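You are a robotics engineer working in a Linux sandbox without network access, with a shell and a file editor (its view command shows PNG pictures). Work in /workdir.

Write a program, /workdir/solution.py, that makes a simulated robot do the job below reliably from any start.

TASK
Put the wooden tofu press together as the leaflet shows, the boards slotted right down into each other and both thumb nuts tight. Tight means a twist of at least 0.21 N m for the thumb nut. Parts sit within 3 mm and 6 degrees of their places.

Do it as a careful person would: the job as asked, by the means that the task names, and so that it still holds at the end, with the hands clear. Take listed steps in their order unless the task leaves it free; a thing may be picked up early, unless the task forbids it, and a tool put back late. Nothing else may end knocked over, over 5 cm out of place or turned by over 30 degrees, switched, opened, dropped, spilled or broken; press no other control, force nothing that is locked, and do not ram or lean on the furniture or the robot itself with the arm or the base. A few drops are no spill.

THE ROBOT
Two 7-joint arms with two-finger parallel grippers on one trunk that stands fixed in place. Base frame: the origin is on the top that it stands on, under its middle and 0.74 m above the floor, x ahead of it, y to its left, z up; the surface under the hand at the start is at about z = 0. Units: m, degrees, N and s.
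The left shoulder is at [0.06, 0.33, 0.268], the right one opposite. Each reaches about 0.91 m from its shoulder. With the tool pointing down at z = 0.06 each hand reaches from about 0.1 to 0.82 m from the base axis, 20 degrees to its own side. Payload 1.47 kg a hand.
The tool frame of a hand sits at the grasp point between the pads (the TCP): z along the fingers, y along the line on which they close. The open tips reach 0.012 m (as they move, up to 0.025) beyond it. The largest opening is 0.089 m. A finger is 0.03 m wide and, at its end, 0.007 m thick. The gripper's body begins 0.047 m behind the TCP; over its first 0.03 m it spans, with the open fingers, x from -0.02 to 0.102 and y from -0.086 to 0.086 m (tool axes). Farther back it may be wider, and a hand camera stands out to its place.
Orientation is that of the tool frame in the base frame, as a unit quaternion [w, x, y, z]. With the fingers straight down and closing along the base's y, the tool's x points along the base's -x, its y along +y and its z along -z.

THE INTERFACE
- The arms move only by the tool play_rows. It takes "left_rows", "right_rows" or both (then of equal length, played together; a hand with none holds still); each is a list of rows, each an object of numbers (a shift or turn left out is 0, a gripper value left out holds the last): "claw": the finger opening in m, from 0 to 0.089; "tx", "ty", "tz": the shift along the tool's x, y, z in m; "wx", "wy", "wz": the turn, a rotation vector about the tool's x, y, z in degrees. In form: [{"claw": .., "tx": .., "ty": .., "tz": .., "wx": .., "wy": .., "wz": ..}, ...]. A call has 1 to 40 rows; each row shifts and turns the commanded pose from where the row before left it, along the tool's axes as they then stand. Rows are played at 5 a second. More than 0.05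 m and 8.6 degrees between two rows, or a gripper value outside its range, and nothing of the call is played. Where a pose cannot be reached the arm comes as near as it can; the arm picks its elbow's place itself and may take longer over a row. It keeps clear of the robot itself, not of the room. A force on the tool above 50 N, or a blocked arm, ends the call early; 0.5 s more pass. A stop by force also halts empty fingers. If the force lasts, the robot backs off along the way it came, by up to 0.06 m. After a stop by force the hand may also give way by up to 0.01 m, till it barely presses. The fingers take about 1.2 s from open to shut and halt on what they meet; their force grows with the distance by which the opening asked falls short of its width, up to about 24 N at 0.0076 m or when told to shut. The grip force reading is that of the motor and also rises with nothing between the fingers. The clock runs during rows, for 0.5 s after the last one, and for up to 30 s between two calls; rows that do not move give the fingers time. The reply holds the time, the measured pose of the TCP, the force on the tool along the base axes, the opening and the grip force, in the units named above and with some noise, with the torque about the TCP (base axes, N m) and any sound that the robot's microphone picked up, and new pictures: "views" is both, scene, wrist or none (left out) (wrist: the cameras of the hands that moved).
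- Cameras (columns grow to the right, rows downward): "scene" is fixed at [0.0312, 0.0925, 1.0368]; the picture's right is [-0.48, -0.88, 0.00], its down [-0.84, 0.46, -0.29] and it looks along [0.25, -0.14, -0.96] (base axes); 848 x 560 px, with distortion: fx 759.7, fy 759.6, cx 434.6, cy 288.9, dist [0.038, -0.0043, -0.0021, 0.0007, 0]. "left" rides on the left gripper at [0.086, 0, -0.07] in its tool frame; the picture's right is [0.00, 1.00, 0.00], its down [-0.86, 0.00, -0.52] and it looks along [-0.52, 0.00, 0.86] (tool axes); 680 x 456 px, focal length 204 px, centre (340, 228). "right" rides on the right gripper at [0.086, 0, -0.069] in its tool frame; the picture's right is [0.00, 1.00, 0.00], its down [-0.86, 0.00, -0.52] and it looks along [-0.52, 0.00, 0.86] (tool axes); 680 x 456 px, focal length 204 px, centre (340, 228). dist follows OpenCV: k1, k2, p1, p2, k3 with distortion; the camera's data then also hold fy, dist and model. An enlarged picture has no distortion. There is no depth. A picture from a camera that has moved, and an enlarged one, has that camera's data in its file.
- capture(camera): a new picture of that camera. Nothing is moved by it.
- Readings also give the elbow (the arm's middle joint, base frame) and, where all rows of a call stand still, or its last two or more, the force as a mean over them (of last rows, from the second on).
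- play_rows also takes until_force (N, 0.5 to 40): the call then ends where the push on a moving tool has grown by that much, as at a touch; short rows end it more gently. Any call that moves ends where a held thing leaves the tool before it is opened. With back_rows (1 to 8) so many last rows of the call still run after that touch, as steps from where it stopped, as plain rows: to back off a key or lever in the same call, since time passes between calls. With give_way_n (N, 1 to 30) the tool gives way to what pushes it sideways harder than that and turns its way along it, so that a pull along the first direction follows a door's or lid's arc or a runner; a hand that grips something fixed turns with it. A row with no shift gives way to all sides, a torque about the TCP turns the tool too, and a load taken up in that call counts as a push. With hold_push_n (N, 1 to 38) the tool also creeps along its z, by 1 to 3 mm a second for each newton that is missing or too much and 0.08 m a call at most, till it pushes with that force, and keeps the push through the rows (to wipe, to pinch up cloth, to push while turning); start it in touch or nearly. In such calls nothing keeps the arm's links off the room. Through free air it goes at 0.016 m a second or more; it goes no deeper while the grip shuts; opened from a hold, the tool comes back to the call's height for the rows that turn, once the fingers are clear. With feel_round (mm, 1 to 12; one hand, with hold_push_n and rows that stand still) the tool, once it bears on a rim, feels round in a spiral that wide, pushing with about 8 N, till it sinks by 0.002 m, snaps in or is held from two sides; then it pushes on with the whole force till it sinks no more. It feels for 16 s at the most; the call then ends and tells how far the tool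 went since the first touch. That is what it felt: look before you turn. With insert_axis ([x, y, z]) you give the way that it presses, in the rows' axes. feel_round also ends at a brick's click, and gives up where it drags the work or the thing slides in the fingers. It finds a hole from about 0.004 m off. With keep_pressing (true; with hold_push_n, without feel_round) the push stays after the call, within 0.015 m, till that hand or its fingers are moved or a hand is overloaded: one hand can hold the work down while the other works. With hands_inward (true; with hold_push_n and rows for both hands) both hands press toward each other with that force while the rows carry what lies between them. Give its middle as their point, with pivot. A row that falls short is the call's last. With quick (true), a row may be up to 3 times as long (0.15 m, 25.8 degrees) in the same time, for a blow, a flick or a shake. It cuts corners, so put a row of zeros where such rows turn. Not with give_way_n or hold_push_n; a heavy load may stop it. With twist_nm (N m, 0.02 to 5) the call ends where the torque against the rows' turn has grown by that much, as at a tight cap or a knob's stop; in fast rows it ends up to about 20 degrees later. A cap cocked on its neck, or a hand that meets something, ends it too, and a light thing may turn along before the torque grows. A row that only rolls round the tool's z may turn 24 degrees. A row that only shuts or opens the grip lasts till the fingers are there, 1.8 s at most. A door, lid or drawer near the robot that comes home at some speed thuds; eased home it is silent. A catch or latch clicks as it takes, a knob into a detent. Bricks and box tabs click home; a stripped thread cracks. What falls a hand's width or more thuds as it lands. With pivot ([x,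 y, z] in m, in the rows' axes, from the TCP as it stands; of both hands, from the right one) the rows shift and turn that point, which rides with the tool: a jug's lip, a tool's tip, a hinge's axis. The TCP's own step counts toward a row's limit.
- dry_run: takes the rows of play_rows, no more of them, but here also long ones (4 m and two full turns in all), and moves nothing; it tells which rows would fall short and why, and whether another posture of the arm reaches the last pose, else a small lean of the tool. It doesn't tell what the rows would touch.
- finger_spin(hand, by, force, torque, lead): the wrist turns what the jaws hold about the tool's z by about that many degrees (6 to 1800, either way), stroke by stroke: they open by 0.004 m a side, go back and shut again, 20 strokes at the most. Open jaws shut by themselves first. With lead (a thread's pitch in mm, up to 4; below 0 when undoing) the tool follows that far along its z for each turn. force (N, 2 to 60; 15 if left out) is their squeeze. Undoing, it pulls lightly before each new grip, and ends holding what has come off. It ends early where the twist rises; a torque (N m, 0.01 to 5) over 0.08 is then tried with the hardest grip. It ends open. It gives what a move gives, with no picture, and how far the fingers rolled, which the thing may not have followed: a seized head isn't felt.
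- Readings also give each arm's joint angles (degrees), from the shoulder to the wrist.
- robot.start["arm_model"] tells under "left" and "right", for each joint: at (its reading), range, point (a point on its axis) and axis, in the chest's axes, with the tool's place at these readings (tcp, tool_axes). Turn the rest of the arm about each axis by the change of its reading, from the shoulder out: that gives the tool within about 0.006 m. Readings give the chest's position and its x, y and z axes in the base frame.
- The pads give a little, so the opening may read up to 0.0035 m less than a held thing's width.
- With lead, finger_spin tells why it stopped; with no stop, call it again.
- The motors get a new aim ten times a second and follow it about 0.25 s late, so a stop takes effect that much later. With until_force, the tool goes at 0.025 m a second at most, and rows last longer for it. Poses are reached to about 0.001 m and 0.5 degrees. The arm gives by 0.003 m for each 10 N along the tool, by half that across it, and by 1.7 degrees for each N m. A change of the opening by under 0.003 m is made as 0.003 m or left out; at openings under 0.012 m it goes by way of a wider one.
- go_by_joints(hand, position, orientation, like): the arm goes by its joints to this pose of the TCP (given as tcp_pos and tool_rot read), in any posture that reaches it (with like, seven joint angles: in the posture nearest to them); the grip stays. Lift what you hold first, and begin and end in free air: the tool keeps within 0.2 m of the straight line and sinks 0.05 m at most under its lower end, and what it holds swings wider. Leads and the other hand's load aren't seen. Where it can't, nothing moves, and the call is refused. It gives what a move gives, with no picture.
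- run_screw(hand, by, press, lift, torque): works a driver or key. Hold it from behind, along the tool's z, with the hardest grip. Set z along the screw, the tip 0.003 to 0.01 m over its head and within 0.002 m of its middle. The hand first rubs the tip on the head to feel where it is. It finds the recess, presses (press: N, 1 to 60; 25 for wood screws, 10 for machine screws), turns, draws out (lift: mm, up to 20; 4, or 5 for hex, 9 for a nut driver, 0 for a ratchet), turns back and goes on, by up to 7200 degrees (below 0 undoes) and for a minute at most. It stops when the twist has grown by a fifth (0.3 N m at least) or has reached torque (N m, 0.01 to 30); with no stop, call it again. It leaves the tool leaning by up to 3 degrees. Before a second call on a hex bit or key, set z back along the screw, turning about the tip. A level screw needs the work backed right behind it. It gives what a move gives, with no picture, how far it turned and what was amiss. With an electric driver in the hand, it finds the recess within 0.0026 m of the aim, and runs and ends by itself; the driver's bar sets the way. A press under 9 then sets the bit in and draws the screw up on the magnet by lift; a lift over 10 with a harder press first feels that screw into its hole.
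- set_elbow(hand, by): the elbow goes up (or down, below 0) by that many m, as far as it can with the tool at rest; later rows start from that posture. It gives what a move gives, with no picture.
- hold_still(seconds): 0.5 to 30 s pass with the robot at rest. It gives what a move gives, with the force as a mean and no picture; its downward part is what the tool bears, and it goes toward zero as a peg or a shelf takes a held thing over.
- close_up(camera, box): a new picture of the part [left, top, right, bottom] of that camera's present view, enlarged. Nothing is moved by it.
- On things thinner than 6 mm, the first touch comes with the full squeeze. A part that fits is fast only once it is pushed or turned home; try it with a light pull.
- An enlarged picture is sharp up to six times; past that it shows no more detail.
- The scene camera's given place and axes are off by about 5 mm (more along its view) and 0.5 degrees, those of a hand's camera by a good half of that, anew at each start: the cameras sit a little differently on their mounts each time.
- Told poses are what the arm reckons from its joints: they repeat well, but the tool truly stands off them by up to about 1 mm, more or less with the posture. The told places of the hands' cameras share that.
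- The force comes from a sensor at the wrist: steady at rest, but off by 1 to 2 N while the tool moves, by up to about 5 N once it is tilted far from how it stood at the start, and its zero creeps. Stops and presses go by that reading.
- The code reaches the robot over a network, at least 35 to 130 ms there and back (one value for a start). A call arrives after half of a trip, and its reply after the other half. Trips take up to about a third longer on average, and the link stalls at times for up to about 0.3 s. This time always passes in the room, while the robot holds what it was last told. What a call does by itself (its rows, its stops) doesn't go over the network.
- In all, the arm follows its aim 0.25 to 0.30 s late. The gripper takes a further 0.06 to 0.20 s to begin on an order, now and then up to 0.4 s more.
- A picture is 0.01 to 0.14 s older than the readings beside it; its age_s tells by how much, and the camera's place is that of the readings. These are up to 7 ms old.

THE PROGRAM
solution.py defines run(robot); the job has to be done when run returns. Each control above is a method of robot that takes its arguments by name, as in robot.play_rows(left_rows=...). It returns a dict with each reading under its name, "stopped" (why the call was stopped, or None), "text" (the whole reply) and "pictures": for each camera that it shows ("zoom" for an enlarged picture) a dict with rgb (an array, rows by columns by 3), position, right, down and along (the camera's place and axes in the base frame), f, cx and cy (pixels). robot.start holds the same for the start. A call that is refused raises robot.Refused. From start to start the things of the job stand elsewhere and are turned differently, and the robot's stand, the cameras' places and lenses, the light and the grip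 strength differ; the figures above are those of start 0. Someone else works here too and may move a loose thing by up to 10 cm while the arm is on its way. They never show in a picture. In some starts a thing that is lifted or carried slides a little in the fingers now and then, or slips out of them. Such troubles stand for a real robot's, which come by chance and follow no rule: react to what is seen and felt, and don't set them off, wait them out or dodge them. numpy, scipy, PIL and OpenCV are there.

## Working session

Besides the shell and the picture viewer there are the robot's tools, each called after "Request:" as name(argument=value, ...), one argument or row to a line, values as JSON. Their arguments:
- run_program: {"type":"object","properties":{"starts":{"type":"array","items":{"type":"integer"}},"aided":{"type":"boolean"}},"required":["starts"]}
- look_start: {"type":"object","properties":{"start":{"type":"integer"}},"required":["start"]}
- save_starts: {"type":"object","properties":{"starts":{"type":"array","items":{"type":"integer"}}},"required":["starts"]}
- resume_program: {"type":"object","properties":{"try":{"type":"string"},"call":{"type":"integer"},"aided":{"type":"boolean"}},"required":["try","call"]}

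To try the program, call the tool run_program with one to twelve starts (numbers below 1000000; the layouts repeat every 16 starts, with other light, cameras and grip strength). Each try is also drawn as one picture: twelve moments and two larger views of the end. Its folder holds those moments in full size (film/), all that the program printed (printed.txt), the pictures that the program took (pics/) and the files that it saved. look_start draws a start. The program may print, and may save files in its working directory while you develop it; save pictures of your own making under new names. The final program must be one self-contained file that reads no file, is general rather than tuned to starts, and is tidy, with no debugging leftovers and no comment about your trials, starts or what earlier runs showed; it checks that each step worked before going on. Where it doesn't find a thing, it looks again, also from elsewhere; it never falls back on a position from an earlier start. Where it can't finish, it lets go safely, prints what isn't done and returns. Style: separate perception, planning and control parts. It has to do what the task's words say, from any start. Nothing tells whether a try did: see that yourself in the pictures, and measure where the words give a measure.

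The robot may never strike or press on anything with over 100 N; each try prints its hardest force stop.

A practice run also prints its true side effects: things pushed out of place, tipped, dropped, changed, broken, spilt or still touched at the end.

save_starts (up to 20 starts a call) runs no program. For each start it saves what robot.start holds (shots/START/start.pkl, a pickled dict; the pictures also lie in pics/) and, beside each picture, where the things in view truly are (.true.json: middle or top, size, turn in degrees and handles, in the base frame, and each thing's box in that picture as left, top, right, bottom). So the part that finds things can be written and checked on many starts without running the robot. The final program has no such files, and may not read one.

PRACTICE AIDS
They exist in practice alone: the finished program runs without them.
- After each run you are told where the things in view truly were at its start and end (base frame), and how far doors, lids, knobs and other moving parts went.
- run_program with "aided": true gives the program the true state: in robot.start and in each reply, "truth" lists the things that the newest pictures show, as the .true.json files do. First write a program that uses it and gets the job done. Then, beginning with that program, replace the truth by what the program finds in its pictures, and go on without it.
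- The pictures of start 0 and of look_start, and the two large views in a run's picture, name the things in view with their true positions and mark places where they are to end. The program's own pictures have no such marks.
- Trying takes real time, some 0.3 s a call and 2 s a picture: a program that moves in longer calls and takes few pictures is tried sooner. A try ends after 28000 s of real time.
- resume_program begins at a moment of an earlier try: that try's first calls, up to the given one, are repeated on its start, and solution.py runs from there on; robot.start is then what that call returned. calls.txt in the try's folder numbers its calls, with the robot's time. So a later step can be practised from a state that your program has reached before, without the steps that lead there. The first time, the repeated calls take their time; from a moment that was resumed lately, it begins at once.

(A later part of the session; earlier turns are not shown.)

```bash
cd /workdir; cat src/00_head* src/10_* src/20_* src/21_* src/22_* src/24_*
```

```text
"""Put the wooden tofu press together as its leaflet shows.

The file has five parts: geometry, the shapes of the kit and of the robot,
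perception, planning, and control; the job that uses them comes last.
Lengths are in metres and angles in radians unless a name says otherwise.
"""
import copy
import functools
import itertools
from collections import Counter
from dataclasses import dataclass, field, replace

import cv2
import numpy as np
from scipy import ndimage
from scipy.sparse.csgraph import dijkstra
from scipy.spatial import ConvexHull
from scipy.spatial.transform import Rotation

MM = 0.001
DEG = np.pi / 180
# =============================================================================
# Geometry: a pose is a 4 x 4 matrix
# =============================================================================


def pose(xyz=(0, 0, 0), turn=(0, 0, 0)):
    """The pose with that origin and that rotation vector or rotation matrix."""
    turn = np.asarray(turn, float)
    result = np.eye(4)
    result[:3, :3] = turn if turn.ndim == 2 else cv2.Rodrigues(turn)[0]
    result[:3, 3] = xyz
    return result


def squared_up(matrix):
    """The rotation matrix nearest to a rounded one."""
    return Rotation.from_matrix(matrix).as_matrix()


def flat(x, y, yaw, z=0.0):
    """An upright pose, turned by yaw about the vertical."""
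    return pose((x, y, z), (0, 0, yaw))


def inverse(frame):
    back = frame[:3, :3].T
    return pose(-back @ frame[:3, 3], back)


def apply(frame, points):
    return np.asarray(points) @ frame[:3, :3].T + frame[:3, 3]


def placed_all(frames, points):
    """The points as they lie in each of the frames."""
    frames = np.asarray(frames)
    return points @ frames[:, :3, :3].mT + frames[:, None, :3, 3]


def shifted(frame, by):
    return pose(by) @ frame


def raised(frame, by):
    return shifted(frame, (0, 0, by))


def yaw_of(frame):
    return np.arctan2(frame[1, 0], frame[0, 0])


def tilt_of(frame):
    return np.arccos(np.clip(frame[2, 2], -1, 1))


def turn_of(frame):
    return Rotation.from_matrix(frame[:3, :3]).as_rotvec()


def offset(start, end):
    """Shift and rotation vector from one pose to another, in the first one's axes."""
    step = inverse(start) @ end
    return np.r_[step[:3, 3], turn_of(step)]


def between(start, end, share):
    """The pose that lies that share of the way from one pose to another."""
    step = share * offset(start, end)
    return start @ pose(step[:3], step[3:])


def distance(a, b):
    return np.linalg.norm(a[:3, 3] - b[:3, 3])


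def unit(vectors):
    vectors = np.asarray(vectors, float)
    return vectors / np.maximum(np.linalg.norm(vectors, axis=-1, keepdims=True), 1e-12)


def wrapped(angle, period=2 * np.pi):
    return (angle + period / 2) % period - period / 2


def circle(count, phase=0.0):
    """Unit vectors spread evenly round the z axis."""
    angles = phase + np.arange(count) * 2 * np.pi / count
    return np.c_[np.cos(angles), np.sin(angles), np.zeros(count)]


X_AXIS, Y_AXIS, Z_AXIS = np.eye(3)
SPHERE = unit([way for way in itertools.product((-1, 0, 1), repeat=3) if any(way)])
DOWN = pose(turn=np.diag([-1.0, 1.0, -1.0]))    # a tool that points straight down


def ways_round(place, count):
    """The poses that look the same for a thing with that many ways round."""
    return [place @ flat(0, 0, k * 2 * np.pi / count) for k in range(count)]
# =============================================================================
# Shapes of the kit and of the robot
# =============================================================================


class Shape:
    """A rigid thing as convex solids, which hide and collide, and as edges, which are seen.

    An edge is kept as samples: a point on the axis of its rounding, its direction, the normals
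    of the two faces that meet there, the rounding's radius, and a flag for a drum's flank.
    """

    FACETS = 12

    def __init__(self, spacing=2.5 * MM):
        self.spacing = spacing
        self.planes = np.zeros((0, self.FACETS + 2, 4))
        self.corners = []
        self.samples = np.zeros((0, 14))

    @classmethod
    def joined(cls, things):
        """One shape out of (shape, pose) pairs."""
        whole = cls()
        for shape, place in things:
            for planes, corners in zip(shape.planes, shape.corners):
                whole.solid(planes[:, :3] @ place[:3, :3].T, apply(place, corners))
            directions = [shape.samples[:, i:i + 3] @ place[:3, :3].T for i in (3, 6, 9)]
            samples = np.hstack([apply(place, shape.samples[:, :3]), *directions, shape.samples[:, 12:]])
            whole.samples = np.r_[whole.samples, samples]
        return whole

    def solid(self, normals, corners):
        normals, corners = np.asarray(normals, float), np.asarray(corners, float)
        planes = np.c_[normals, (corners @ normals.T).max(0)]
        self.planes = np.r_[self.planes, np.resize(planes, (1, self.FACETS + 2, 4))]
        self.corners.append(corners)

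    def block(self, low, high, frame=np.eye(4)):
        corners = apply(frame, list(itertools.product(*zip(low, high))))
        self.solid(np.r_[frame[:3, :3].T, -frame[:3, :3].T], corners)

    def drum(self, x, y, radius, low, high):
        sides = circle(self.FACETS)
        rim = radius * circle(self.FACETS, np.pi / self.FACETS)
        self.solid(np.r_[sides, [Z_AXIS, -Z_AXIS]], np.r_[rim + (x, y, low), rim + (x, y, high)])

    def wedge(self, outline, low, high):
        """The convex hull of an outline in y and z, drawn out along x."""
        hull = np.asarray(outline, float)[ConvexHull(outline).vertices]
        sides = unit(np.roll(hull, -1, 0) - hull)
        normals = np.c_[np.zeros(len(hull)), sides[:, 1], -sides[:, 0]]
        self.solid(np.r_[normals, [X_AXIS, -X_AXIS]], [(x, *corner) for x in (low, high) for corner in hull])

    def _add(self, points, tangents, first, second, rounding=0.0, flank=0.0):
        columns = [np.broadcast_to(part, points.shape) for part in (points, tangents, first, second)]
        extra = np.tile((rounding, flank), (len(points), 1))
        self.samples = np.r_[self.samples, np.hstack(columns + [extra])]

    def _along(self, start, end):
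        start, end = np.asarray(start, float), np.asarray(end, float)
        count = max(2, round(np.linalg.norm(end - start) / self.spacing))
        return start + np.outer(np.arange(1, count + 1) / (count + 1), end - start), unit(end - start)

    def edge(self, start, end, first, second, rounding=0.0):
        points, tangent = self._along(start, end)
        self._add(points - rounding * np.add(first, second), tangent, first, second, rounding)

    def flanks(self, x, y, radius, low, high):
        """The two outlines of an upright drum."""
        points, tangent = self._along((x, y, low), (x, y, high))
        for side in (-1, 1):
            self._add(points, tangent, X_AXIS, X_AXIS, radius, side)

    def ring(self, x, y, z, radius, count, facing=Z_AXIS):
        spokes = circle(count)
        self._add(radius * spokes + (x, y, z), np.cross(Z_AXIS, spokes), facing, facing)

    def turned_edges(self, x, y, profile, lobes=0, lobe_depth=0.0):
        """The rims and flanks of a turned thing; its profile of (radius, z) runs anticlockwise."""
        profile = np.asarray(profile, float)
        faces = unit(np.diff(profile, axis=0))[:, ::-1] * (1, -1)
        for (radius, z), below, above in zip(profile[1:], faces, faces[1:]):
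            spokes = circle(max(12, round(2 * np.pi * radius / self.spacing)))
            wave = lobes * np.arctan2(spokes[:, 1:2], spokes[:, :1])
            scale = 1 - lobe_depth / 2 * (1 + np.cos(wave))
            outward = unit(scale * spokes - lobes * lobe_depth / 2 * np.sin(wave) * np.cross(Z_AXIS, spokes))
            self._add(radius * scale * spokes + (x, y, z), np.cross(Z_AXIS, outward),
                      *(face[0] * outward + face[1] * Z_AXIS for face in (below, above)))
        for start, end in zip(profile, profile[1:]):
            if start[0] == end[0] and start[1] < end[1] and not lobes:
                self.flanks(x, y, start[0], start[1], end[1])

    def marking(self, outline, z):
        """The outline of a recess in a top face."""
        for start, end in zip(outline, np.roll(outline, -1, 0)):
            self.edge((*start, z), (*end, z), Z_AXIS, Z_AXIS)

    def prism_edges(self, outline, low, high, axes=(0, 1, 2), rounding=0.0, ends=(-1, 1), walls=True):
        """The edges of an outline (anticlockwise, along axes[:2]) drawn out along axes[2]."""
        basis = np.eye(3)[list(axes)]
        corners = np.asarray(outline, float) @ basis[:2]
        sides = unit(np.roll(outline, -1, 0) - np.asarray(outline))
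        normals = sides[:, ::-1] * (1, -1) @ basis[:2]
        for i, corner in enumerate(corners):
            following = corners[(i + 1) % len(corners)]
            for end in ends:
                level = basis[2] * (high if end > 0 else low)
                self.edge(corner + level, following + level, normals[i], end * basis[2], rounding)
            if walls:
                convex = sides[i - 1, 0] * sides[i, 1] > sides[i - 1, 1] * sides[i, 0]
                self.edge(corner + basis[2] * low, corner + basis[2] * high, normals[i - 1], normals[i],
                          rounding if convex else 0.0)

    def edges_from(self, eye):
        """Points and directions of the edges that face an eye, given in the shape's frame."""
        axis, tangent, first, second = (self.samples[:, i:i + 3] for i in (0, 3, 6, 9))
        rounding, flank = self.samples[:, 12:13], self.samples[:, 13:]
        sight = unit(eye - axis)
        shown = np.c_[(first * sight).sum(1), (second * sight).sum(1)] > 0.02
        crease = unit(first + second)
        across = unit(np.cross(tangent, sight))
        across *= np.where(flank != 0, flank, np.sign((across * crease).sum(1, keepdims=True)))
        outward = np.where(shown.all(1, keepdims=True) & (flank == 0), crease, across)
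        keep = shown.any(1) | (flank[:, 0] != 0)
        return (axis + rounding * outward)[keep], tangent[keep]

    def hides(self, eye, points, grow):
        """Which points lie behind the solids, grown by that much, as seen from the eye."""
        if not len(self.planes):
            return np.zeros(len(points), bool)
        normals, reach = self.planes[..., :3], self.planes[..., 3] + grow
        rate = np.einsum("kpi,ni->nkp", normals, points - eye)
        rate = np.where(np.abs(rate) < 1e-12, 1e-12, rate)
        meets = (reach - normals @ eye) / rate
        enters = np.where(rate < 0, meets, 0.0).max(2)
        leaves = np.where(rate > 0, meets, 1.0).min(2)
        return (enters < leaves).any(1)

    @functools.cache
    def skin(self, spacing):
        """Points all over the surface of the solids, about that far apart."""
        points = []
        for corners in self.corners:
            for triangle in corners[ConvexHull(corners).simplices]:
                count = int(np.ptp(triangle, axis=0).max() / spacing * 1.5) + 1
                shares = np.mgrid[:count + 1, :count + 1].reshape(2, -1).T / count
                shares = shares[shares.sum(1) < 1 + 1e-9]
                points.append(triangle[0] + shares @ (triangle[1:] - triangle[0]))
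        points = np.vstack(points)
        points = points[np.unique(np.rint(points / spacing), axis=0, return_index=True)[1]]
        return np.vstack([points, *self.corners])


def rectangle(length, width, x=0.0, y=0.0):
    return np.array([(-1, -1), (1, -1), (1, 1), (-1, 1)]) * (length / 2, width / 2) + (x, y)
FAR = 0.05    # gaps are not told apart beyond this


class Room:
    """Convex solids in the base frame, to be kept clear of."""

    def __init__(self, things):
        self.solids = []
        for shape, place in things:
            for planes, corners in zip(shape.planes, shape.corners):
                normals, corners = planes[:, :3] @ place[:3, :3].T, apply(place, corners)
                self.solids.append((normals, planes[:, 3] + normals @ place[:3, 3], corners.min(0), corners.max(0)))

    def gaps(self, points, radii=0.0, far=FAR):
        """The gap between each ball and the nearest solid."""
        centres = points.reshape(-1, 3)
        reach = far + np.max(radii)
        gaps = np.full(len(centres), reach)
        least, most = centres.min(0) - reach, centres.max(0) + reach
        for normals, offsets, low, high in self.solids:
            if (low < most).all() and (high > least).all():
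                near = ((centres > low - reach) & (centres < high + reach)).all(1)
                gaps[near] = np.minimum(gaps[near], (centres[near] @ normals.T - offsets).max(1))
        return np.minimum(gaps.reshape(points.shape[:-1]) - radii, far)


BASE_TOP = 22 * MM
POST_X = 88 * MM
POST_SHOULDER = 94.5 * MM
POST_TOP = 134.5 * MM
GROOVE_Y = 34 * MM       # where the long boards stand, and so where the short ones are slotted
CROSSING_X = 54 * MM     # where the short boards stand, and so where the long ones are slotted
BOARD_THICKNESS = 8 * MM
RACK_FLOOR = 10 * MM
RACK_Y = 21 * MM


def slab_shape(length, width, height, rounding):
    shape = Shape()
    shape.block((-length / 2, -width / 2, 0), (length / 2, width / 2, height))
    shape.prism_edges(rectangle(length, width), 0, height, rounding=rounding)
    return shape


def base_shape():
    shape = slab_shape(220 * MM, 116 * MM, BASE_TOP, 0.2 * MM)
    for side in (-1, 1):
        shape.marking(rectangle(145.4 * MM, 9.3 * MM, y=side * GROOVE_Y), BASE_TOP)
        shape.drum(side * 30 * MM, 0, 4 * MM, BASE_TOP, 30 * MM)
        shape.ring(side * 30 * MM, 0, 30.7 * MM, 3 * MM, 12)
        x = side * POST_X
        shape.drum(x, 0, 7.4 * MM, BASE_TOP, POST_SHOULDER)
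        shape.drum(x, 0, 4 * MM, POST_SHOULDER, POST_TOP - 0.5 * MM)
        shape.turned_edges(x, 0, [(7.4 * MM, BASE_TOP), (7.4 * MM, POST_SHOULDER), (4 * MM, POST_SHOULDER)])
        shape.turned_edges(x, 0, [(3.95 * MM, POST_SHOULDER), (3.95 * MM, POST_TOP - MM), (3 * MM, POST_TOP),
                                  (0, POST_TOP)])
    return shape


def plate_shape():
    shape = slab_shape(97 * MM, 57 * MM, 12 * MM, 0.5 * MM)
    for side in (-1, 1):
        shape.ring(side * 30 * MM, 0, 12 * MM, 4.6 * MM, 16)
    return shape


def board_shape(length, height, slot_x, slots_up):
    end, inner, outer = length / 2, slot_x - 4.4 * MM, slot_x + 4.4 * MM
    floor, half, flare = height - 25.3 * MM, BOARD_THICKNESS / 2, 2 * MM
    right = [(end, 0), (end, height), (outer + flare, height), (outer, height - flare), (outer, floor),
             (inner, floor), (inner, height - flare), (inner - flare, height)]
    outline = np.array(right + [(-x, z) for x, z in reversed(right)])
    shape = Shape()
    shape.prism_edges(outline if slots_up else (outline * (1, -1) + (0, height))[::-1], -half, half,
                      axes=(0, 2, 1), rounding=0.2 * MM)
    low, high = (0, floor) if slots_up else (height - floor, height)
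    shape.block((-end, -half, low), (end, half, high))
    for start, stop in ((-end, -outer - MM), (MM - inner, inner - MM), (outer + MM, end)):
        shape.block((start, -half, 0), (stop, half, height))
    return shape


def rack_shape(board_length):
    shape = slab_shape(board_length + 22 * MM, 80 * MM, RACK_FLOOR, 1.5 * MM)
    corner = np.array([board_length / 2 + 5 * MM, 9 * MM, 5 * MM])
    for side in (-1, 1):
        shape.block(-corner, corner, pose((0, side * RACK_Y, RACK_FLOOR + 5 * MM)))
    return shape


def plunger_shape():
    shape = slab_shape(98 * MM, 57.7 * MM, 9.4 * MM, 0.5 * MM)
    shape.block((-30 * MM, -11 * MM, 9.4 * MM), (30 * MM, 11 * MM, 57.2 * MM))
    shape.prism_edges(rectangle(59.8 * MM, 22 * MM), 9.4 * MM, 57.2 * MM, rounding=0.7 * MM, ends=(1,))
    return shape


def bar_shape():
    shape = slab_shape(208 * MM, 28 * MM, 14 * MM, 0.7 * MM)
    for side in (-1, 1):
        shape.ring(side * POST_X, 0, 14 * MM, 4.6 * MM, 16)
    return shape


def collar_shape(radius, bore, height, lobes=0, lobe_depth=0.0):
    """A chamfered drum with a hole: a buffer or, with lobes, a thumb nut."""
    shape = Shape(1.2 * MM)
    shape.drum(0, 0, radius * (1 - lobe_depth), 0, height - MM)
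    shape.turned_edges(0, 0, [(bore, 0), (radius - MM, 0), (radius, MM), (radius, height - MM),
                              (radius - MM, height), (bore + MM, height), (bore, height - MM), (bore, 0)],
                       lobes, lobe_depth)
    return shape


def leaflet_shape():
    """A card that leans back on a stand; its face looks along -y."""
    shape = Shape(8 * MM)
    half, foot, top, height = 0.211, -0.097, 0.055, 0.267
    shape.wedge([(foot, 0), (-foot, 0), (-foot, height), (top, height)], -half, half)
    card = np.array([(-half, foot, 0), (half, foot, 0), (half, top, height), (-half, top, height)])
    facing = unit((0, -height, top - foot))
    for start, end in zip(card, np.roll(card, -1, 0)):
        shape.edge(start, end, facing, facing)
    return shape


@dataclass(frozen=True, eq=False)
class Hold:
    """How a resting part is gripped from above, across the y of a frame at the middle of its foot."""
    width: float
    tip_level: float                # how high above the foot the finger tips end
    span: tuple = (0, 0)            # from and to how far off the middle
    lean: float = 30 * DEG          # how far the hand may lean along x
    rest: np.ndarray = field(default_factory=pose)    # the part's pose in that frame
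    cost: float = 0.0


def side_holds(thickness, height, span):
    """The holds on a slab that lies on one of its long sides."""
    rest = pose((0, height / 2, thickness / 2), (90 * DEG, 0, 0))
    return tuple(Hold(height, 2 * MM, span, 10 * DEG, way @ rest) for way in ways_round(pose(), 2))


def board_holds(height, span, length):
    """A firm hold on a board, and a slight one for when something lies against it."""
    return (Hold(BOARD_THICKNESS, height - 25 * MM, (0, span)),
            Hold(BOARD_THICKNESS, height - 13 * MM, (0, length / 2), 40 * DEG, cost=3))


def collar_holds(width, height):
    """The holds on a round part: standing, standing where there is room on one side only, or on its side."""
    rest = pose((-height / 2, 0, width / 2), (0, 90 * DEG, 0))
    return (Hold(width, 3 * MM, lean=50 * DEG), Hold(width, 3 * MM, (5 * MM, 10 * MM), cost=0.5),
            *(Hold(width, width / 2 - 8 * MM, (0, 0), 50 * DEG, way @ rest, 3) for way in ways_round(pose(), 2)))


@dataclass(frozen=True, eq=False)
class Kind:
    """A sort of thing. Its frame is at the middle of its foot."""
    name: str
    shape: Shape
    colour: str
    turns: int = 2             # how many ways round it is the same
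    holds: tuple = ()
    side_holds: tuple = ()     # on its top and foot; from these, the other hand has to take it over
    flips: bool = False        # it is the same upside down
    soft: bool = False

    @property
    def corners(self):
        return np.vstack(self.shape.corners)

    @property
    def middle(self):
        return Z_AXIS * self.corners[:, 2].max() / 2

    @property
    def round(self):
        return self.turns > 2

    @property
    def footprint(self):
        """Length, width and the y of the middle of what it is first known by: its slab, or a card's foot."""
        length, width, _ = np.ptp(self.shape.corners[0], axis=0)
        return (length, 0.012, 0.006 - width / 2) if self.turns == 1 else (length, width, 0.0)

    @property
    def slab(self):
        return 0.0 if self.turns == 1 else self.shape.corners[0][:, 2].max()

    def right_way_up(self, place):
        return place @ pose(2 * self.middle, (np.pi, 0, 0)) if self.flips and place[2, 2] < 0 else place

    def carrying(self, things):
        """This thing with others on it, given as (kind, pose) pairs in its frame."""
        shapes = [(self.shape, np.eye(4))] + [(kind.shape, place) for kind, place in things]
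        return replace(self, shape=Shape.joined(shapes))


BASE = Kind("base", base_shape(), "dark")
PLATE = Kind("drain plate", plate_shape(), "white", 2, (Hold(57 * MM, 2.5 * MM, (0, 30 * MM)),), flips=True)
LONG_BOARD = Kind("long board", board_shape(144 * MM, 60 * MM, CROSSING_X, True), "pale", 2,
                  board_holds(60 * MM, 25 * MM, 144 * MM), side_holds(BOARD_THICKNESS, 60 * MM, (20 * MM, 35 * MM)))
SHORT_BOARD = Kind("short board", board_shape(104 * MM, 50 * MM, GROOVE_Y, False), "orange", 2,
                   board_holds(50 * MM, 40 * MM, 104 * MM), side_holds(BOARD_THICKNESS, 50 * MM, (10 * MM, 35 * MM)))
PLUNGER = Kind("plunger", plunger_shape(), "pale", 2,
               (Hold(22 * MM, 41 * MM, (0, 10 * MM)), Hold(60 * MM, 14 * MM, (0, 0), 45 * DEG, flat(0, 0, 90 * DEG), 3)))
BAR = Kind("press bar", bar_shape(), "dark", 2, (Hold(28 * MM, 2.5 * MM, (0, 30 * MM)),),
           side_holds(28 * MM, 14 * MM, (30 * MM, 50 * MM)), flips=True)
BUFFER = Kind("buffer", collar_shape(11 * MM, 4.6 * MM, 16 * MM), "green", 16, collar_holds(22 * MM, 16 * MM),
              flips=True, soft=True)
NUT = Kind("thumb nut", collar_shape(16 * MM, 4.35 * MM, 18 * MM, 8, 0.065), "black", 8, collar_holds(31 * MM, 18 * MM),
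           flips=True)
LEAFLET = Kind("leaflet", leaflet_shape(), "white", 1)
RACKS = {LONG_BOARD: Kind("long rack", rack_shape(144 * MM), "orange"),
         SHORT_BOARD: Kind("short rack", rack_shape(104 * MM), "orange")}
RACK_SLOTS = [pose((0, side * RACK_Y, RACK_FLOOR)) for side in (-1, 1)]
SLOT_LEANS = [pose((0, side * 2 * MM, MM), (side * 18 * DEG, 0, 0)) for side in (-1, 1)]    # a knocked board's poses


@dataclass(frozen=True, eq=False)
class Step:
    """Setting a part down: on its seat in the base's frame or, out of the leaflet's steps, on the table."""
    kind: Kind
    seat: np.ndarray
    gates: tuple = (0.0,)      # the heights above the seat at which it enters something, the highest first
    push: float = 5.0          # newtons
    holds: tuple = ()          # a narrower choice than the part's own, where the seat asks for that
    entry: float = None        # it may be let go this far into its last gate, and is not drawn out again from there
    play: tuple = (0.7 * MM, 0.7 * MM)    # how far apart the tries lie, along its x and y
    screwed: bool = False

    def accepts(self, held):
        """Whether a round part that has this pose in the tool's frame is held straight enough for the step."""
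        if not (self.kind.round and self.holds):
            return True
        return -held[2, 2] > np.cos(self.holds[0].lean + 8 * DEG) and not (self.screwed and abs(held[0, 3]) > 3.5 * MM)


def both_sides(kind, x, y, z, yaw, *rest, **named):
    return [Step(kind, flat(side * x, side * y, yaw, z), *rest, **named) for side in (-1, 1)]


STEPS = [
    Step(PLATE, flat(0, 0, 0, BASE_TOP), (9 * MM,), 10.0),
    *both_sides(LONG_BOARD, 0, GROOVE_Y, 12 * MM, 0, (22 * MM, 10 * MM), 10.0),
    # Between a post and the long boards there is no room for a finger, so a short board is held by its end.
    *both_sides(SHORT_BOARD, CROSSING_X, 0, BASE_TOP, 90 * DEG, (50 * MM, 25 * MM), 4.0,
                (Hold(BOARD_THICKNESS, 22 * MM, (55.5 * MM, 55.5 * MM), 0.0),), 1.8 * MM, (3 * MM, MM)),
    Step(PLUNGER, flat(0, 0, 0, 34 * MM), (38 * MM,), 8.0),
    Step(BAR, flat(0, 0, 0, POST_SHOULDER), (POST_TOP - POST_SHOULDER,), 10.0),
    # A hand that leans more would show its camera too little of the base.
    *both_sides(BUFFER, POST_X, 0, POST_SHOULDER + 14 * MM, 0, (26 * MM,), 6.0,
                (replace(BUFFER.holds[0], lean=10 * DEG),), 16 * MM),
    *both_sides(NUT, POST_X, 0, POST_SHOULDER + 30 * MM, 0, (10 * MM,), 4.0, (replace(NUT.holds[0], lean=0.0),),
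                1 * MM, screwed=True),
]
FULL_OPENING = 0.089
FINGER_HALF_WIDTH = 0.015


def tip_reach(opening):
    """How far the finger tips reach beyond the tool's origin; they swing on 55 mm links."""
    return np.sqrt(0.055 ** 2 - (opening / 2 - 0.009) ** 2) - 0.030


@functools.cache
def gripper_shape(opening, with_camera=False):
    """The gripper in the tool's frame."""
    shape = Shape()
    shape.wedge([(k * y, z) for k in (-1, 1) for y, z in ((0.045, -0.047), (0.056, -0.07), (0.056, -0.15))],
                -0.022, 0.025)
    shape.wedge([(k * y, z) for k in (-1, 1) for y, z in ((0.02, -0.066), (0.04, -0.09), (0.04, -0.16))],
                -0.038, 0.038)
    shape.block((-0.057, -0.016, -0.125), (-0.03, 0.016, -0.081))
    shape.block((-0.013, -0.066, -0.178), (0.013, 0.066, -0.15))
    if with_camera:
        mount = pose((0.086, 0, -0.0695), (0, -31 * DEG, 0))
        shape.block((-0.013, -0.013, -0.028), (0.013, 0.013, -0.001), mount)
        shape.block((-0.09, -0.006, -0.028), (-0.013, 0.006, -0.012), mount)
    pad, tip = opening / 2, tip_reach(opening)
    pivot, joint = np.array([0.035, -0.091]), np.array([pad + 0.026, tip - 0.061])
    along = unit(joint - pivot)
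    out = along[::-1] * (1, -1)
    finger = np.array([(pad, tip), (pad + 0.0075, tip), (pad + 0.013, tip - 0.008), (pad, tip - 0.04),
                       (pad + 0.02, tip - 0.043)])
    links = np.array([(pad + 0.012, tip - 0.012), (pad + 0.002, tip - 0.04), (0.012, -0.07), pivot,
                      joint + 0.008 * along, pivot + 0.054 * along + 0.023 * out, pivot + 0.03 * out])
    for side in (-1, 1):
        shape.wedge(finger * (side, 1), -FINGER_HALF_WIDTH, FINGER_HALF_WIDTH)
        shape.wedge(links * (side, 1), -0.0125, 0.0125)
    return shape


def open_fingers_shape():
    """The edges of the open fingers that stand out in the hand's own camera."""
    shape, facing = Shape(0.7 * MM), (0.7, 0, -0.7)
    lines = np.array([((-11, 44.45, 10.59), (11, 44.45, 10.59)), ((-14.51, 44.45, 7), (-14.51, 44.45, -22)),
                      ((15, 52.08, 8), (15, 52.08, -6)), ((12, 55.27, -4), (12, 55.27, -20)),
                      ((15, 46.8, 10.52), (15, 50.8, 10.52))]) * MM
    for side in (-1, 1):
        for start, end in lines * (1, side, 1):
            shape.edge(start, end, facing, facing)
    return shape


def link_balls():
    """Balls (x, y, z, radius) round the right arm in its zero posture, from its shoulder, and their links."""
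    tubes = [
        (0, (0, 0, -290, 66), (0, 0, -290, 66)),
        (0, (0, 0, -230, 50), (0, 0, -120, 50)),
        (1, (0, 0, -90, 50), (0, 0, 0, 54)),
        (2, (0, 40, 0, 52), (0, 72, 0, 54)),
        (2, (0, 72, 30, 50), (0, 72, 105, 54)),
        (2, (0, 35, 105, 52), (0, 0, 105, 54)),
        (3, (0, 0, 140, 48), (0, 10, 230, 48)),
        (3, (25, 30, 270, 52), (52, 30, 293, 52)),
        (4, (52, 0, 293, 50), (52, -55, 293, 52)),
        (4, (25, -70, 335, 40), (-25, -60, 390, 48)),
        (4, (-25, -25, 385, 46), (-25, 0, 385, 48)),
        (5, (-25, 0, 420, 43), (-25, 0, 490, 43)),
        (5, (-25, -15, 520, 42), (-25, -62, 580, 38)),
        (5, (-25, -64, 610, 38), (-25, -62, 638, 39)),
        (6, (-25, -30, 635, 42), (-25, 8, 635, 42)),
        (6, (-52, 0, 655, 43), (-101, 0, 635, 43)),
        (6, (-101, 0, 660, 42), (-101, 0, 720, 42)),
    ]
    balls, links = [], []
    for link, start, end in tubes:
        count = int(np.ceil(np.linalg.norm(np.subtract(end, start)) / 30)) + 1
        balls += list(np.linspace(start, end, count) * MM)
        links += [link] * count
    return np.array(balls), np.array(links)


LINK_BALLS, BALL_LINKS = link_balls()
HAND_BALLS = np.array([(0, 0, -110, 75), (0, -40, -40, 60), (0, 40, -40, 60), (80, 0, -90, 45)]) * MM
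# The space round an arm's foot that the robot keeps its hands out of, from the point under the shoulder.
FOOT_BALLS = np.array([(16, 0, z, 63.5) for z in range(0, 76, 15)] + [(0, 0, z, 57) for z in range(90, 171, 20)]) * MM


def mast_shape():
    """The robot's camera mast, which stands at the origin and leans back."""
    shape = Shape()
    shape.drum(0, 0, 0.053, 0, 0.06)
    shape.drum(0, 0, 0.042, 0.06, 0.09)
    shape.block((-0.11, -0.028, 0.09), (0.075, 0.028, 0.115))
    shape.block((-0.022, -0.02, 0), (0.022, 0.02, 1.0), pose((0, 0, 0.1), (0, -15 * DEG, 0)))
    return shape


def walls_shape(left, right):
    """The space round the work place in which walls may stand."""
    shape = Shape()
    shape.block((-1, left, -1), (1.5, left + 1, 2))
    shape.block((-1, right - 1, -1), (1.5, right, 2))
    shape.block((0.66, -2, -1), (1.5, 2, 2))
    shape.block((-1.5, -2, -1), (-0.35, 2, 2))
    return shape


MAST = mast_shape()
```

```bash
cd /workdir; cat src/30_* src/32_* src/34_* src/36_*
```

```text
# =============================================================================
# Perception
# =============================================================================


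def told_frame(picture):
    axes = np.array([picture["right"], picture["down"], picture["along"]]).T
    return pose(picture["position"], squared_up(axes))


class View:
    """A picture and the place of its camera (x right, y down, z along the view)."""

    def __init__(self, picture, frame):
        self.frame = frame
        self.focal = float(picture["f"])
        self.centre = np.array([picture["cx"], picture["cy"]]) - 0.5
        self.rgb = cv2.GaussianBlur(np.asarray(picture["rgb"], np.float32), (0, 0), 0.7)
        self.size = np.array(self.rgb.shape[1::-1])
        self.covered = np.zeros(self.rgb.shape[:2], np.uint8)
        self.colours = {}    # see colours_of

    @property
    def eye(self):
        return self.frame[:3, 3]

    def small(self):
        """The picture at half its size."""
        return cv2.resize(self.rgb, self.size // 2, interpolation=cv2.INTER_AREA)

    @property
    def logs(self):
        """The logarithms of the three colours."""
        return np.log(self.small + 10).transpose(2, 0, 1)

    def project(self, points):
        local = apply(inverse(self.frame), points)
        return self.centre + self.focal * local[..., :2] / np.maximum(local[..., 2:], 1e-6)

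    def on_level(self, pixels, height=0.0):
        """Where the lines of sight through these pixels meet a level plane."""
        rays = (np.asarray(pixels, float) - self.centre) / self.focal @ self.frame[:3, :2].T + self.frame[:3, 2]
        return self.eye + rays * (height - self.eye[2]) / np.minimum(rays[..., 2:], -1e-6)

    def without(self, things=(), balls=(), grow=2 * MM):
        """This view less the pixels that these (shape, pose) pairs and balls take up, grown by that much."""
        view = copy.copy(self)
        view.covered = self.covered.copy()
        hulls = [(apply(place, corners)[:, None] + grow * SPHERE).reshape(-1, 3)
                 for shape, place in things for corners in shape.corners]
        for points in hulls + [centre + (radius + grow) * SPHERE for *centre, radius in balls]:
            points = points[apply(inverse(self.frame), points)[:, 2] > 5 * MM]
            if len(points) > 2:
                pixels = np.clip(np.rint(self.project(points)), -20000, 20000).astype(np.int32)
                cv2.fillConvexPoly(view.covered, cv2.convexHull(pixels), 1)
        return view

    def shows(self, pixels, border=3):
        inside = ((pixels >= border) & (pixels <= self.size - 1 - border)).all(-1)
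        columns, rows = np.moveaxis(np.rint(np.where(inside[..., None], pixels, 0)).astype(int), -1, 0)
        return inside & (self.covered[rows, columns] == 0)

    def sample(self, image, pixels):
        """What an image of this view, of any size, holds at these pixels."""
        pixels = np.float32((pixels + 0.5) * (image.shape[1] / self.size[0]) - 0.5)
        return cv2.remap(image, pixels[..., 0], pixels[..., 1], cv2.INTER_LINEAR, borderMode=cv2.BORDER_REPLICATE)

    def contrast_across(self, pixels, normals, reach):
        """Colour steps, relative to the brightness, at whole pixels along each normal."""
        steps = np.arange(-reach - 1, reach + 2)
        lines = pixels[:, None] + steps[:, None] * normals[:, None]
        aside = normals[:, None, ::-1] * (1, -1)
        colours = sum(self.sample(self.rgb, lines + k * aside) for k in (-1.5, 0, 1.5)) / 3
        rise = np.linalg.norm(colours[:, 2:] - colours[:, :-2], axis=2)
        return rise, rise / (colours[:, 1:-1].mean(2) + 40)
@dataclass
class Fit:
    """A fitted pose and how well the pictures bear it out."""
    pose: np.ndarray
    support: float = 0.0     # the share of its edge samples that lie on edges
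    count: int = 0           # their number
    weakest: float = 0.0     # that share among the samples that tell the most about any one shift

    @property
    def quality(self):
        return (self.support + self.weakest) / 2

    @property
    def evidence(self):
        """The edge samples that were borne out, less those that were not."""
        return self.count * (2 - 1 / max(self.support, 0.01))


EDGE_CONTRAST = 0.045    # the least colour step that counts as an edge
EDGE_NOISE = 2.0         # pixels; generous, since the errors along one edge go together
SHAPE_ERROR = 0.3 * MM


def seen_edges(view, shape, place, blockers=()):
    """The shape's edge samples that the view should show: points, pixels and normals in the picture."""
    eye = apply(inverse(place), view.eye)
    points, tangents = shape.edges_from(eye)
    keep = ~shape.hides(eye, points, -0.7 * MM)
    points, tangents = apply(place, points[keep]), tangents[keep] @ place[:3, :3].T
    pixels = view.project(points)
    course = view.project(points + 0.1 * MM * tangents) - pixels
    keep = view.shows(pixels) & (np.linalg.norm(unit(points - view.eye) - tangents, axis=1) > 0.05)
    for other, other_place in blockers:
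        back = inverse(other_place)
        keep[keep] = ~other.hides(apply(back, view.eye), apply(back, points[keep]), 1.2 * MM)
    return points[keep], pixels[keep], unit(course[keep])[:, ::-1] * (1, -1)


def edge_slopes(view, points, normals, pivot):
    """How far each edge point moves along its normal, in pixels, as the shape moves about the pivot."""
    local = apply(inverse(view.frame), points)
    depth = local[:, 2:]
    slope = np.c_[normals, -(normals * local[:, :2]).sum(1, keepdims=True) / depth] * view.focal / depth
    slope = slope @ view.frame[:3, :3].T @ pivot[:3, :3]
    return np.c_[slope, np.cross(apply(inverse(pivot), points), slope)]


def nearest_edges(view, pixels, normals, width):
    """For each sample, the way along its normal to the likeliest edge and that edge's contrast."""
    reach = int(np.ceil(2.5 * width)) + 1
    rise, contrast = view.contrast_across(pixels, normals, reach)
    steps = np.arange(-reach + 1, reach)
    peak = (rise[:, 1:-1] >= rise[:, :-2]) & (rise[:, 1:-1] > rise[:, 2:])
    appeal = peak * np.sqrt(contrast[:, 1:-1]) * np.exp(-0.5 * (steps / width) ** 2)
    best, rows = appeal.argmax(1) + 1, np.arange(len(pixels))
    before, at, after = rise[rows, best - 1], rise[rows, best], rise[rows, best + 1]
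    fine = 0.5 * (before - after) / np.minimum(before - 2 * at + after, -1e-6)
    return best - reach + np.clip(fine, -0.5, 0.5), contrast[rows, best] * (appeal.max(1) > 0)


def search_edges(views, shape, guess, sigma, pivot, blockers):
    """The move about the pivot, within the given spreads, that lays the most edges on contrast."""
    reach, slopes, profiles = 60, [], []
    for view in views:
        points, pixels, normals = seen_edges(view, shape, guess, blockers)
        if len(points):
            pick = slice(None, None, 1 + len(points) // 300)
            slopes.append(edge_slopes(view, points[pick], normals[pick], pivot))
            contrast = view.contrast_across(pixels[pick], normals[pick], reach)[1]
            profiles.append(np.tanh(contrast / (4 * EDGE_CONTRAST)))
    if not slopes:
        return np.zeros(6)
    slopes, profiles = np.vstack(slopes) * sigma, np.vstack(profiles)
    profiles -= ndimage.uniform_filter1d(profiles, 15, axis=1, mode="nearest")
    scatter = np.sqrt((slopes ** 2).sum(1).mean())
    # The few samples that alone tell about some freedom get a louder voice.
    leverage = (slopes @ np.linalg.inv(slopes.T @ slopes + np.eye(6)) * slopes).sum(1)
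    votes = (leverage / leverage.sum() + 1 / len(slopes)) / 2
    random, rows = np.random.default_rng(0), np.arange(len(slopes))
    moves = np.zeros((1, 6))
    for shrink, count in ((1.3, 4000), (0.4, 2000), (0.15, 1500), (0.05, 1000)):
        tries = moves[np.arange(count) % len(moves)] + shrink * random.standard_normal((count, 6))
        tries = np.where(random.random((count, 6)) < 0.1, 1.3 * random.standard_normal((count, 6)), tries)
        tries = np.r_[moves, tries * (sigma > 0)]
        smooth = ndimage.gaussian_filter1d(profiles, np.clip(0.2 * shrink * scatter, 0.7, 3.0), axis=1)
        ways = np.clip(np.rint(tries @ slopes.T).astype(int), -reach, reach) + reach
        merit = smooth[rows, ways] @ votes - 0.002 * (tries ** 2).sum(1)
        moves = tries[np.argsort(-merit)[:count // 100]]
    return moves[0] * sigma


def fit_edges(views, shape, guess, sigma, pivot=None, blockers=(), search=True):
    """Refine a shape's pose on the edges of the views.

    sigma holds the guess's uncertainty as shifts along and turns about the pivot's axes; a zero
    keeps that freedom fixed. Blockers are (shape, pose) pairs that may stand in the way.
    """
    sigma = np.asarray(sigma, float)
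    pivot = guess if pivot is None else pivot
    hold = inverse(pivot) @ guess
    move = search_edges(views, shape, guess, sigma, pivot, blockers) if search else np.zeros(6)
    for width in (4.0, 3.0, 2.0, 2.0, 1.5, 1.5, 1.5):
        moved = pivot @ pose(move[:3], move[3:])
        slopes, ways, contrast = [], [], []
        for view in views:
            points, pixels, normals = seen_edges(view, shape, moved @ hold, blockers)
            if len(points):
                slopes.append(edge_slopes(view, points, normals, moved))
                way, strength = nearest_edges(view, pixels, normals, width)
                ways.append(way)
                contrast.append(strength)
        if sum(map(len, ways)) < 12:
            return Fit(guess)
        shifts = np.vstack(slopes)[:, :3]
        slopes, ways, contrast = np.vstack(slopes) * sigma, np.concatenate(ways), np.concatenate(contrast)
        variance = EDGE_NOISE ** 2 + ((SHAPE_ERROR * shifts) ** 2).sum(1)
        trust = np.clip(contrast / EDGE_CONTRAST - 0.5, 0, 2) / 2 / variance
        scaled, step = move / np.maximum(sigma, 1e-12), np.zeros(6)
        for _ in range(4):
            weights = trust / (1 + ((ways - slopes @ step) / (0.45 * width)) ** 2) ** 2
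            normal = slopes.T @ (weights[:, None] * slopes) + np.eye(6)
            step = np.linalg.solve(normal, slopes.T @ (weights * ways) - scaled)
        move = move + step * sigma
        borne = (np.abs(ways - slopes @ step) < 1.3) & (contrast > EDGE_CONTRAST)
    telling = (unit(shifts) @ circle(12)[:6].T) ** 2
    return Fit(pivot @ pose(move[:3], move[3:]) @ hold, borne.mean(), int(borne.sum()),
               (borne @ telling / np.maximum(telling.sum(0), 1e-12)).min())
class Area:
    """A grid over a rectangle of the table."""

    CELL = 2.5 * MM

    def __init__(self, low, high):
        self.grid = np.moveaxis(np.mgrid[low[0]:high[0]:self.CELL, low[1]:high[1]:self.CELL], 0, -1)

    @classmethod
    def about(cls, place, reach):
        return cls(place[:2, 3] - reach, place[:2, 3] + reach)

    def points(self, level):
        return np.dstack([self.grid, np.full(self.grid.shape[:2], level)])

    def laid_out(self, view, image, level):
        """What an image of the view holds at that level above each cell; nan where it is not shown."""
        pixels = view.project(self.points(level))
        return np.where(view.shows(pixels, -0.49), view.sample(image, pixels), np.nan)

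    def creases(self, view, level):
        return creases_in([self.laid_out(view, channel, level) for channel in view.logs], 0.06)


def creases_in(layers, contrast):
    """A picture's edges as complex numbers: how far they exceed that contrast, and twice their direction."""
    slopes = np.array([ndimage.sobel(layer, 0) + 1j * ndimage.sobel(layer, 1) for layer in layers]) / 8
    strength = contrast ** 2 + (np.abs(slopes) ** 2).sum(0)
    return np.where(np.isnan(strength), np.nan, np.nan_to_num((slopes ** 2).sum(0)) / np.nan_to_num(strength, nan=1))


WORK_AREA = Area((-0.06, -0.6), (0.45, 0.5))
TABLE_AREA = Area((-0.13, -0.75), (0.6, 0.75))


def ramp(values, zero, one):
    return np.clip((values - zero) / (one - zero), 0, 1)


def mean_where_shown(layers):
    return np.nansum(layers, 0) / np.maximum(np.isfinite(layers).sum(0), 1)


def colours_of(view):
    """For each colour of the kit, how much each pixel has it; the grey table is the reference."""
    logs = np.log(view.small + 4)
    pixels = view.project(WORK_AREA.points(0.0)[::3, ::3])
    table = view.sample(logs, pixels)[view.shows(pixels)]
    table = table if len(table) > 100 else logs[::4, ::4].reshape(-1, 3)
    warmth = table[:, 0] - table[:, 2]
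    grey = np.median(table[np.abs(warmth - np.percentile(warmth, 25)) < 0.06], 0)
    red, green, blue = np.moveaxis(logs - grey, 2, 0)
    warmth, lightness = red - blue, (red + green + blue) / 3
    hue = (red - green) / np.maximum(warmth, 0.05)
    wood, rubber = ramp(warmth, 0.08, 0.2), ramp(green - np.maximum(red, blue), 0.1, 0.3)
    plain = ramp(warmth, 0.25, 0.12) * (1 - rubber)
    return {"wood": wood, "dark": wood * ramp(hue, 0.5, 0.6), "pale": wood * ramp(hue, 0.42, 0.37),
            "orange": wood * ramp(hue, 0.68, 0.58), "green": rubber,
            "white": plain * ramp(lightness, 0.1, 0.35), "black": plain * (0.35 + 0.65 * ramp(lightness, 0.1, -1.5))}


def beyond_footprint(kind, yaw, offsets):
    """How far outside a thing's footprint the points at these offsets from it lie."""
    length, width, middle = kind.footprint
    x, y = np.moveaxis(offsets @ flat(0, 0, yaw)[:2, :2] - (0, middle), -1, 0)
    return np.hypot(x, y) - width / 2 if kind.round else np.maximum(np.abs(x) - length / 2, np.abs(y) - width / 2)


def likeness(kind, yaw, filling, creases):
    """For each cell, how well the thing's colour fills its footprint there and edges run round it."""
    length, width, middle = kind.footprint
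    band = np.clip(0.3 * width, 8 * MM, 15 * MM)
    cells = int((np.hypot(length, width) / 2 + abs(middle) + band) / Area.CELL) + 2
    beyond = beyond_footprint(kind, yaw, np.mgrid[-cells:cells + 1, -cells:cells + 1].transpose(1, 2, 0) * Area.CELL)
    inside, outside, rim = beyond < 0, (beyond > MM) & (beyond < band), np.abs(beyond) < 0.7 * Area.CELL
    along_x, along_y = np.gradient(beyond, Area.CELL)
    outline = (along_x + 1j * along_y) ** 2 * rim / rim.sum()
    pairs = (filling, inside / inside.sum() - outside / outside.sum()), (creases.real, outline.real), \
        (creases.imag, outline.imag)
    return sum(cv2.filter2D(np.float32(layer), -1, np.float32(kernel), borderType=cv2.BORDER_CONSTANT)
               for layer, kernel in pairs) / 2


def likely_places(kind, views, area, count):
    """The places that look most like the thing, as (score, pose) pairs."""
    filling = mean_where_shown([np.minimum(*(area.laid_out(view, view.colours[kind.colour], level)
                                             for level in (0.0, kind.slab))) for view in views])
    creases = mean_where_shown([area.creases(view, kind.slab) for view in views])
    yaws = [0] if kind.round else np.arange(-115, -64, 2) * DEG if kind is LEAFLET else np.arange(0, 180, 4) * DEG
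    scores = np.array([likeness(kind, yaw, filling, creases) for yaw in yaws])
    best, places = scores.max(0), []
    while len(places) < count and best.max() > 0.1:
        cell = np.unravel_index(best.argmax(), best.shape)
        yaw = yaws[scores[:, *cell].argmax()]
        places.append((float(best[cell]), flat(*area.grid[cell], yaw)))
        middle = apply(places[-1][1], (0, -kind.footprint[2], 0))[:2]
        best[beyond_footprint(kind, yaw, area.grid - middle) < 10 * MM] = 0
    return places


def nearest_fit(views, shape, place, sigma, blockers=()):
    """Fit a thing in each far view by itself, since they disagree a little, and keep the most telling fit."""
    fits = [(fit_edges([view], shape, place, sigma, None, blockers), distance(view.frame, place)) for view in views]
    return max(fits, key=lambda pair: pair[0].count * pair[0].support / pair[1])[0]


def fit_from_afar(kind, views, place, doubt=6 * MM):
    """Fit a thing that stands level."""
    return nearest_fit(views, kind.shape, place, [40 * MM if kind is LEAFLET else doubt, doubt, 0.5 * MM, 0, 0,
                                                  20 * DEG * (kind is NUT) if kind.round else doubt / 0.14])


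def find(kind, views, area, count=3):
    """Fits of the thing at its likeliest places, as (merit, fit) pairs, the best first."""
    fits = [(score, fit_from_afar(kind, views, place)) for score, place in likely_places(kind, views, area, count)]
    return sorted([(score * fit.support ** 2, fit) for score, fit in fits], key=lambda pair: -pair[0])


def find_clutter(views):
    """Blocks over whatever still shows on the table; at the back, where leaflets stand, they are tall."""
    area, patch = Area((0.02, -0.8), (0.62, 0.8)), np.ones((11, 11), np.uint8)
    layers = [np.abs(area.creases(view, 0.0)) for view in views]
    busy = [cv2.morphologyEx(np.uint8(layer > 0.5), cv2.MORPH_CLOSE, patch) | np.isnan(layer) for layer in layers]
    taken = cv2.morphologyEx(np.uint8(np.all(busy, 0) & np.isfinite(layers).any(0)), cv2.MORPH_OPEN, patch[:5, :5])
    cells, clutter = area.grid[taken > 0], Shape()
    squares = np.floor(cells / 0.1)
    for square in np.unique(squares, axis=0):
        inside = cells[(squares == square).all(1)]
        if len(inside) > 40:
            low, high = inside.min(0) - 6 * MM, inside.max(0) + 6 * MM
            clutter.block((*low, 0), (*high, 0.35 if low[0] > 0.48 else 0.09))
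    return clutter
class Clues:
    """What a far view tells about a thing that may lie anyhow, beside or on the known (shape, pose) pairs."""

    BLURS = (3.0, 1.5, 0.7)    # pixels of the small picture

    def __init__(self, view, kind, known):
        self.view = view
        hidden, taken = (mask[::2, ::2] > 0 for mask in (view.covered, view.without(known).covered))
        colour = view.colours[kind.colour]
        self.filling = np.float32(np.where(hidden, 0.4, np.where(taken, 0.3 + 0.4 * colour, colour)))
        explained = np.zeros(hidden.shape, bool)
        for shape, place in known:
            columns, rows = np.int32(seen_edges(view, shape, place)[1] / 2).T
            explained[rows, columns] = True
        creases = creases_in(view.logs, 0.04) * ~(hidden | ndimage.binary_dilation(explained, np.ones((3, 3))))
        creases = np.float32(np.dstack([creases.real, creases.imag]))
        self.creases = [cv2.GaussianBlur(creases, (0, 0), blur) * float(np.hypot(1, blur)) for blur in self.BLURS]
        random, samples = np.random.default_rng(0), kind.shape.samples
        self.samples = random.permutation(samples[samples[:, 13] == 0])[:90]
        self.skin = random.permutation(kind.shape.skin(6 * MM))[:40]

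    def colour_at(self, points):
        pixels = self.view.project(points)
        return np.where(self.view.shows(pixels), self.view.sample(self.filling, pixels), 0.4)

    def rate(self, places, sharpness):
        """For each pose, how well the thing's colour fills it and edges run along its own."""
        points, tangents, first, second = (self.samples[:, i:i + 3] for i in (0, 3, 6, 9))
        eyes = np.einsum("ni,nij->nj", self.view.eye - places[:, :3, 3], places[:, :3, :3])
        facing = np.maximum(*(eyes @ normals.T - (points * normals).sum(1) for normals in (first, second))) > 0
        pixels, further = (self.view.project(placed_all(places, points + k * tangents)) for k in (0, MM))
        x, y = np.moveaxis(further - pixels, -1, 0)
        real, imaginary = np.moveaxis(self.view.sample(self.creases[sharpness], pixels), -1, 0)
        along = (real * (x * x - y * y) - imaginary * 2 * x * y) / (x * x + y * y + 0.05)
        groups = np.c_[np.abs(tangents[:, 0]) > 0.7, np.abs(tangents[:, 0]) <= 0.7].astype(float)
        edges = (np.clip(along, 0, 1) * facing) @ groups / np.maximum(facing @ groups, 1)
        return np.sqrt(edges.prod(1)) * self.colour_at(placed_all(places, self.skin)).mean(1)


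def stray_sites(kind, clues, hints):
    """Patches of space in which the views see the thing's colour, the likeliest first, as their points and odds."""
    spots = np.stack([TABLE_AREA.points(level)[::3, ::3] for level in np.arange(0.005, 0.13, 0.01)], 2)
    odds = np.prod([clue.colour_at(spots.reshape(len(spots), -1, 3)) for clue in clues], 0).reshape(spots.shape[:3])
    odds = odds ** 3 * np.exp(-spots[..., 2] / 0.05)
    ground, reach = spots[:, :, 0, :2], kind.footprint[0] / 2 + 0.03
    promise = ndimage.gaussian_filter(odds.sum(2), kind.footprint[1] / (9 * Area.CELL) + 1) ** 0.5
    promise *= np.exp(-np.min([np.linalg.norm(ground - hint[:2, 3], axis=2) for hint in hints], 0) / 0.1)
    while promise.max() > 0:
        ways = np.linalg.norm(ground - ground.reshape(-1, 2)[promise.argmax()], axis=2)
        yield spots[ways < reach].reshape(-1, 3), odds[ways < reach].ravel()
        promise[ways < reach] = 0


def random_places(site, skin, random, count):
    """Poses that a fallen thing may have, each with a point of its skin at a point of the site."""
    spots, odds = site
    spots = random.choice(spots, count, p=odds / odds.sum())
    angles = random.uniform(-np.pi, np.pi, (count, 3))
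    angles[:, 0] = np.where(random.random(count) < 0.5, angles[:, 0], random.integers(4, size=count) * np.pi / 2)
    angles[:, 1] *= random.choice((0.05, 0.15, 0.5), count)
    places = np.tile(np.eye(4), (count, 1, 1))
    places[:, :3, :3] = Rotation.from_euler("xyz", angles).as_matrix()
    places[:, :3, 3] = spots - (places[:, :3, :3] @ random.choice(skin, count)[..., None])[..., 0]
    return places


def levers_of(points):
    """How far the points typically lie from each of the axes through their middle."""
    return np.sqrt(points.var(0).sum() - points.var(0))


def jostled(places, corners, random, spread):
    """The poses, each shifted and turned by about that much at its corners, and kept above the table."""
    moves = spread * random.standard_normal((len(places), 6)) * random.choice((0.3, 0.7, 1.5), (len(places), 1))
    steps = np.tile(np.eye(4), (len(places), 1, 1))
    steps[:, :3, :3] = Rotation.from_rotvec(moves[:, 3:] / levers_of(corners)).as_matrix()
    steps[:, :3, 3] = moves[:, :3] + corners.mean(0) - steps[:, :3, :3] @ corners.mean(0)
    places = places @ steps
    places[:, 2, 3] -= np.minimum(placed_all(places, corners)[..., 2].min(1), 0)
    return places


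def stray_places(kind, clues, site, random):
    """The likeliest poses of a fallen thing at a site: random ones climb, and the best go on."""
    corners = kind.corners

    def rate(places, sharpness):
        batches = np.array_split(places, len(places) // 2000 + 1)
        return np.concatenate([sum(clue.rate(batch, sharpness) for clue in clues) for batch in batches]) / len(clues)

    places = jostled(random_places(site, clues[0].skin, random, 30000), corners, random, 0.0)
    for sharpness, climbers, rounds, spread in ((0, 4000, 25, 6 * MM), (1, 1000, 50, 4 * MM), (2, 250, 100, 2 * MM)):
        scores = rate(places, sharpness)
        best = np.argsort(-scores)[:climbers]
        places, scores = places[best], scores[best]
        for _ in range(rounds):
            tries = jostled(places, corners, random, spread)
            ratings = rate(tries, sharpness)
            places[ratings > scores], scores = tries[ratings > scores], np.maximum(ratings, scores)
    places = places[np.argsort(-scores)]
    cells = np.rint(placed_all(places, kind.middle[None])[:, 0] / (6 * MM))
    return places[np.sort(np.unique(cells, axis=0, return_index=True)[1])[:16]]


def find_stray(kind, views, known, guesses, hints):
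    """The best fit of a thing in any pose: at one of the guessed poses, or else at a site near the hinted places."""
    clues, random, room = [Clues(view, kind, known) for view in views], np.random.default_rng(0), Room(known)
    sigma = 4 * MM / np.r_[1, 1, 1, levers_of(kind.corners)]
    sigma[3:] = np.minimum(sigma[3:], 7 * DEG)

    def merit(fit):
        skin = apply(fit.pose, clues[0].skin)
        possible = np.median(room.gaps(skin)) > -MM and skin[:, 2].min() > -4 * MM
        return possible * fit.evidence * np.mean([clue.colour_at(skin[None]) for clue in clues])

    def refined(place):
        return fit_edges(views, kind.shape, place, sigma, place @ pose(kind.middle), known)

    best = Fit(pose())
    searches = (stray_places(kind, clues, site, random) for site in stray_sites(kind, clues, hints))
    for places in itertools.chain([guesses], itertools.islice(searches, 3)):
        best = max([best, *map(refined, places)], key=merit)
        for _ in range(12 * (merit(best) > 0)):
            best = max(best, refined(jostled(best.pose[None], kind.corners, random, 5 * MM)[0]), key=merit)
        if best.quality > 0.85:
            break
    return replace(best, pose=kind.right_way_up(best.pose))
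```

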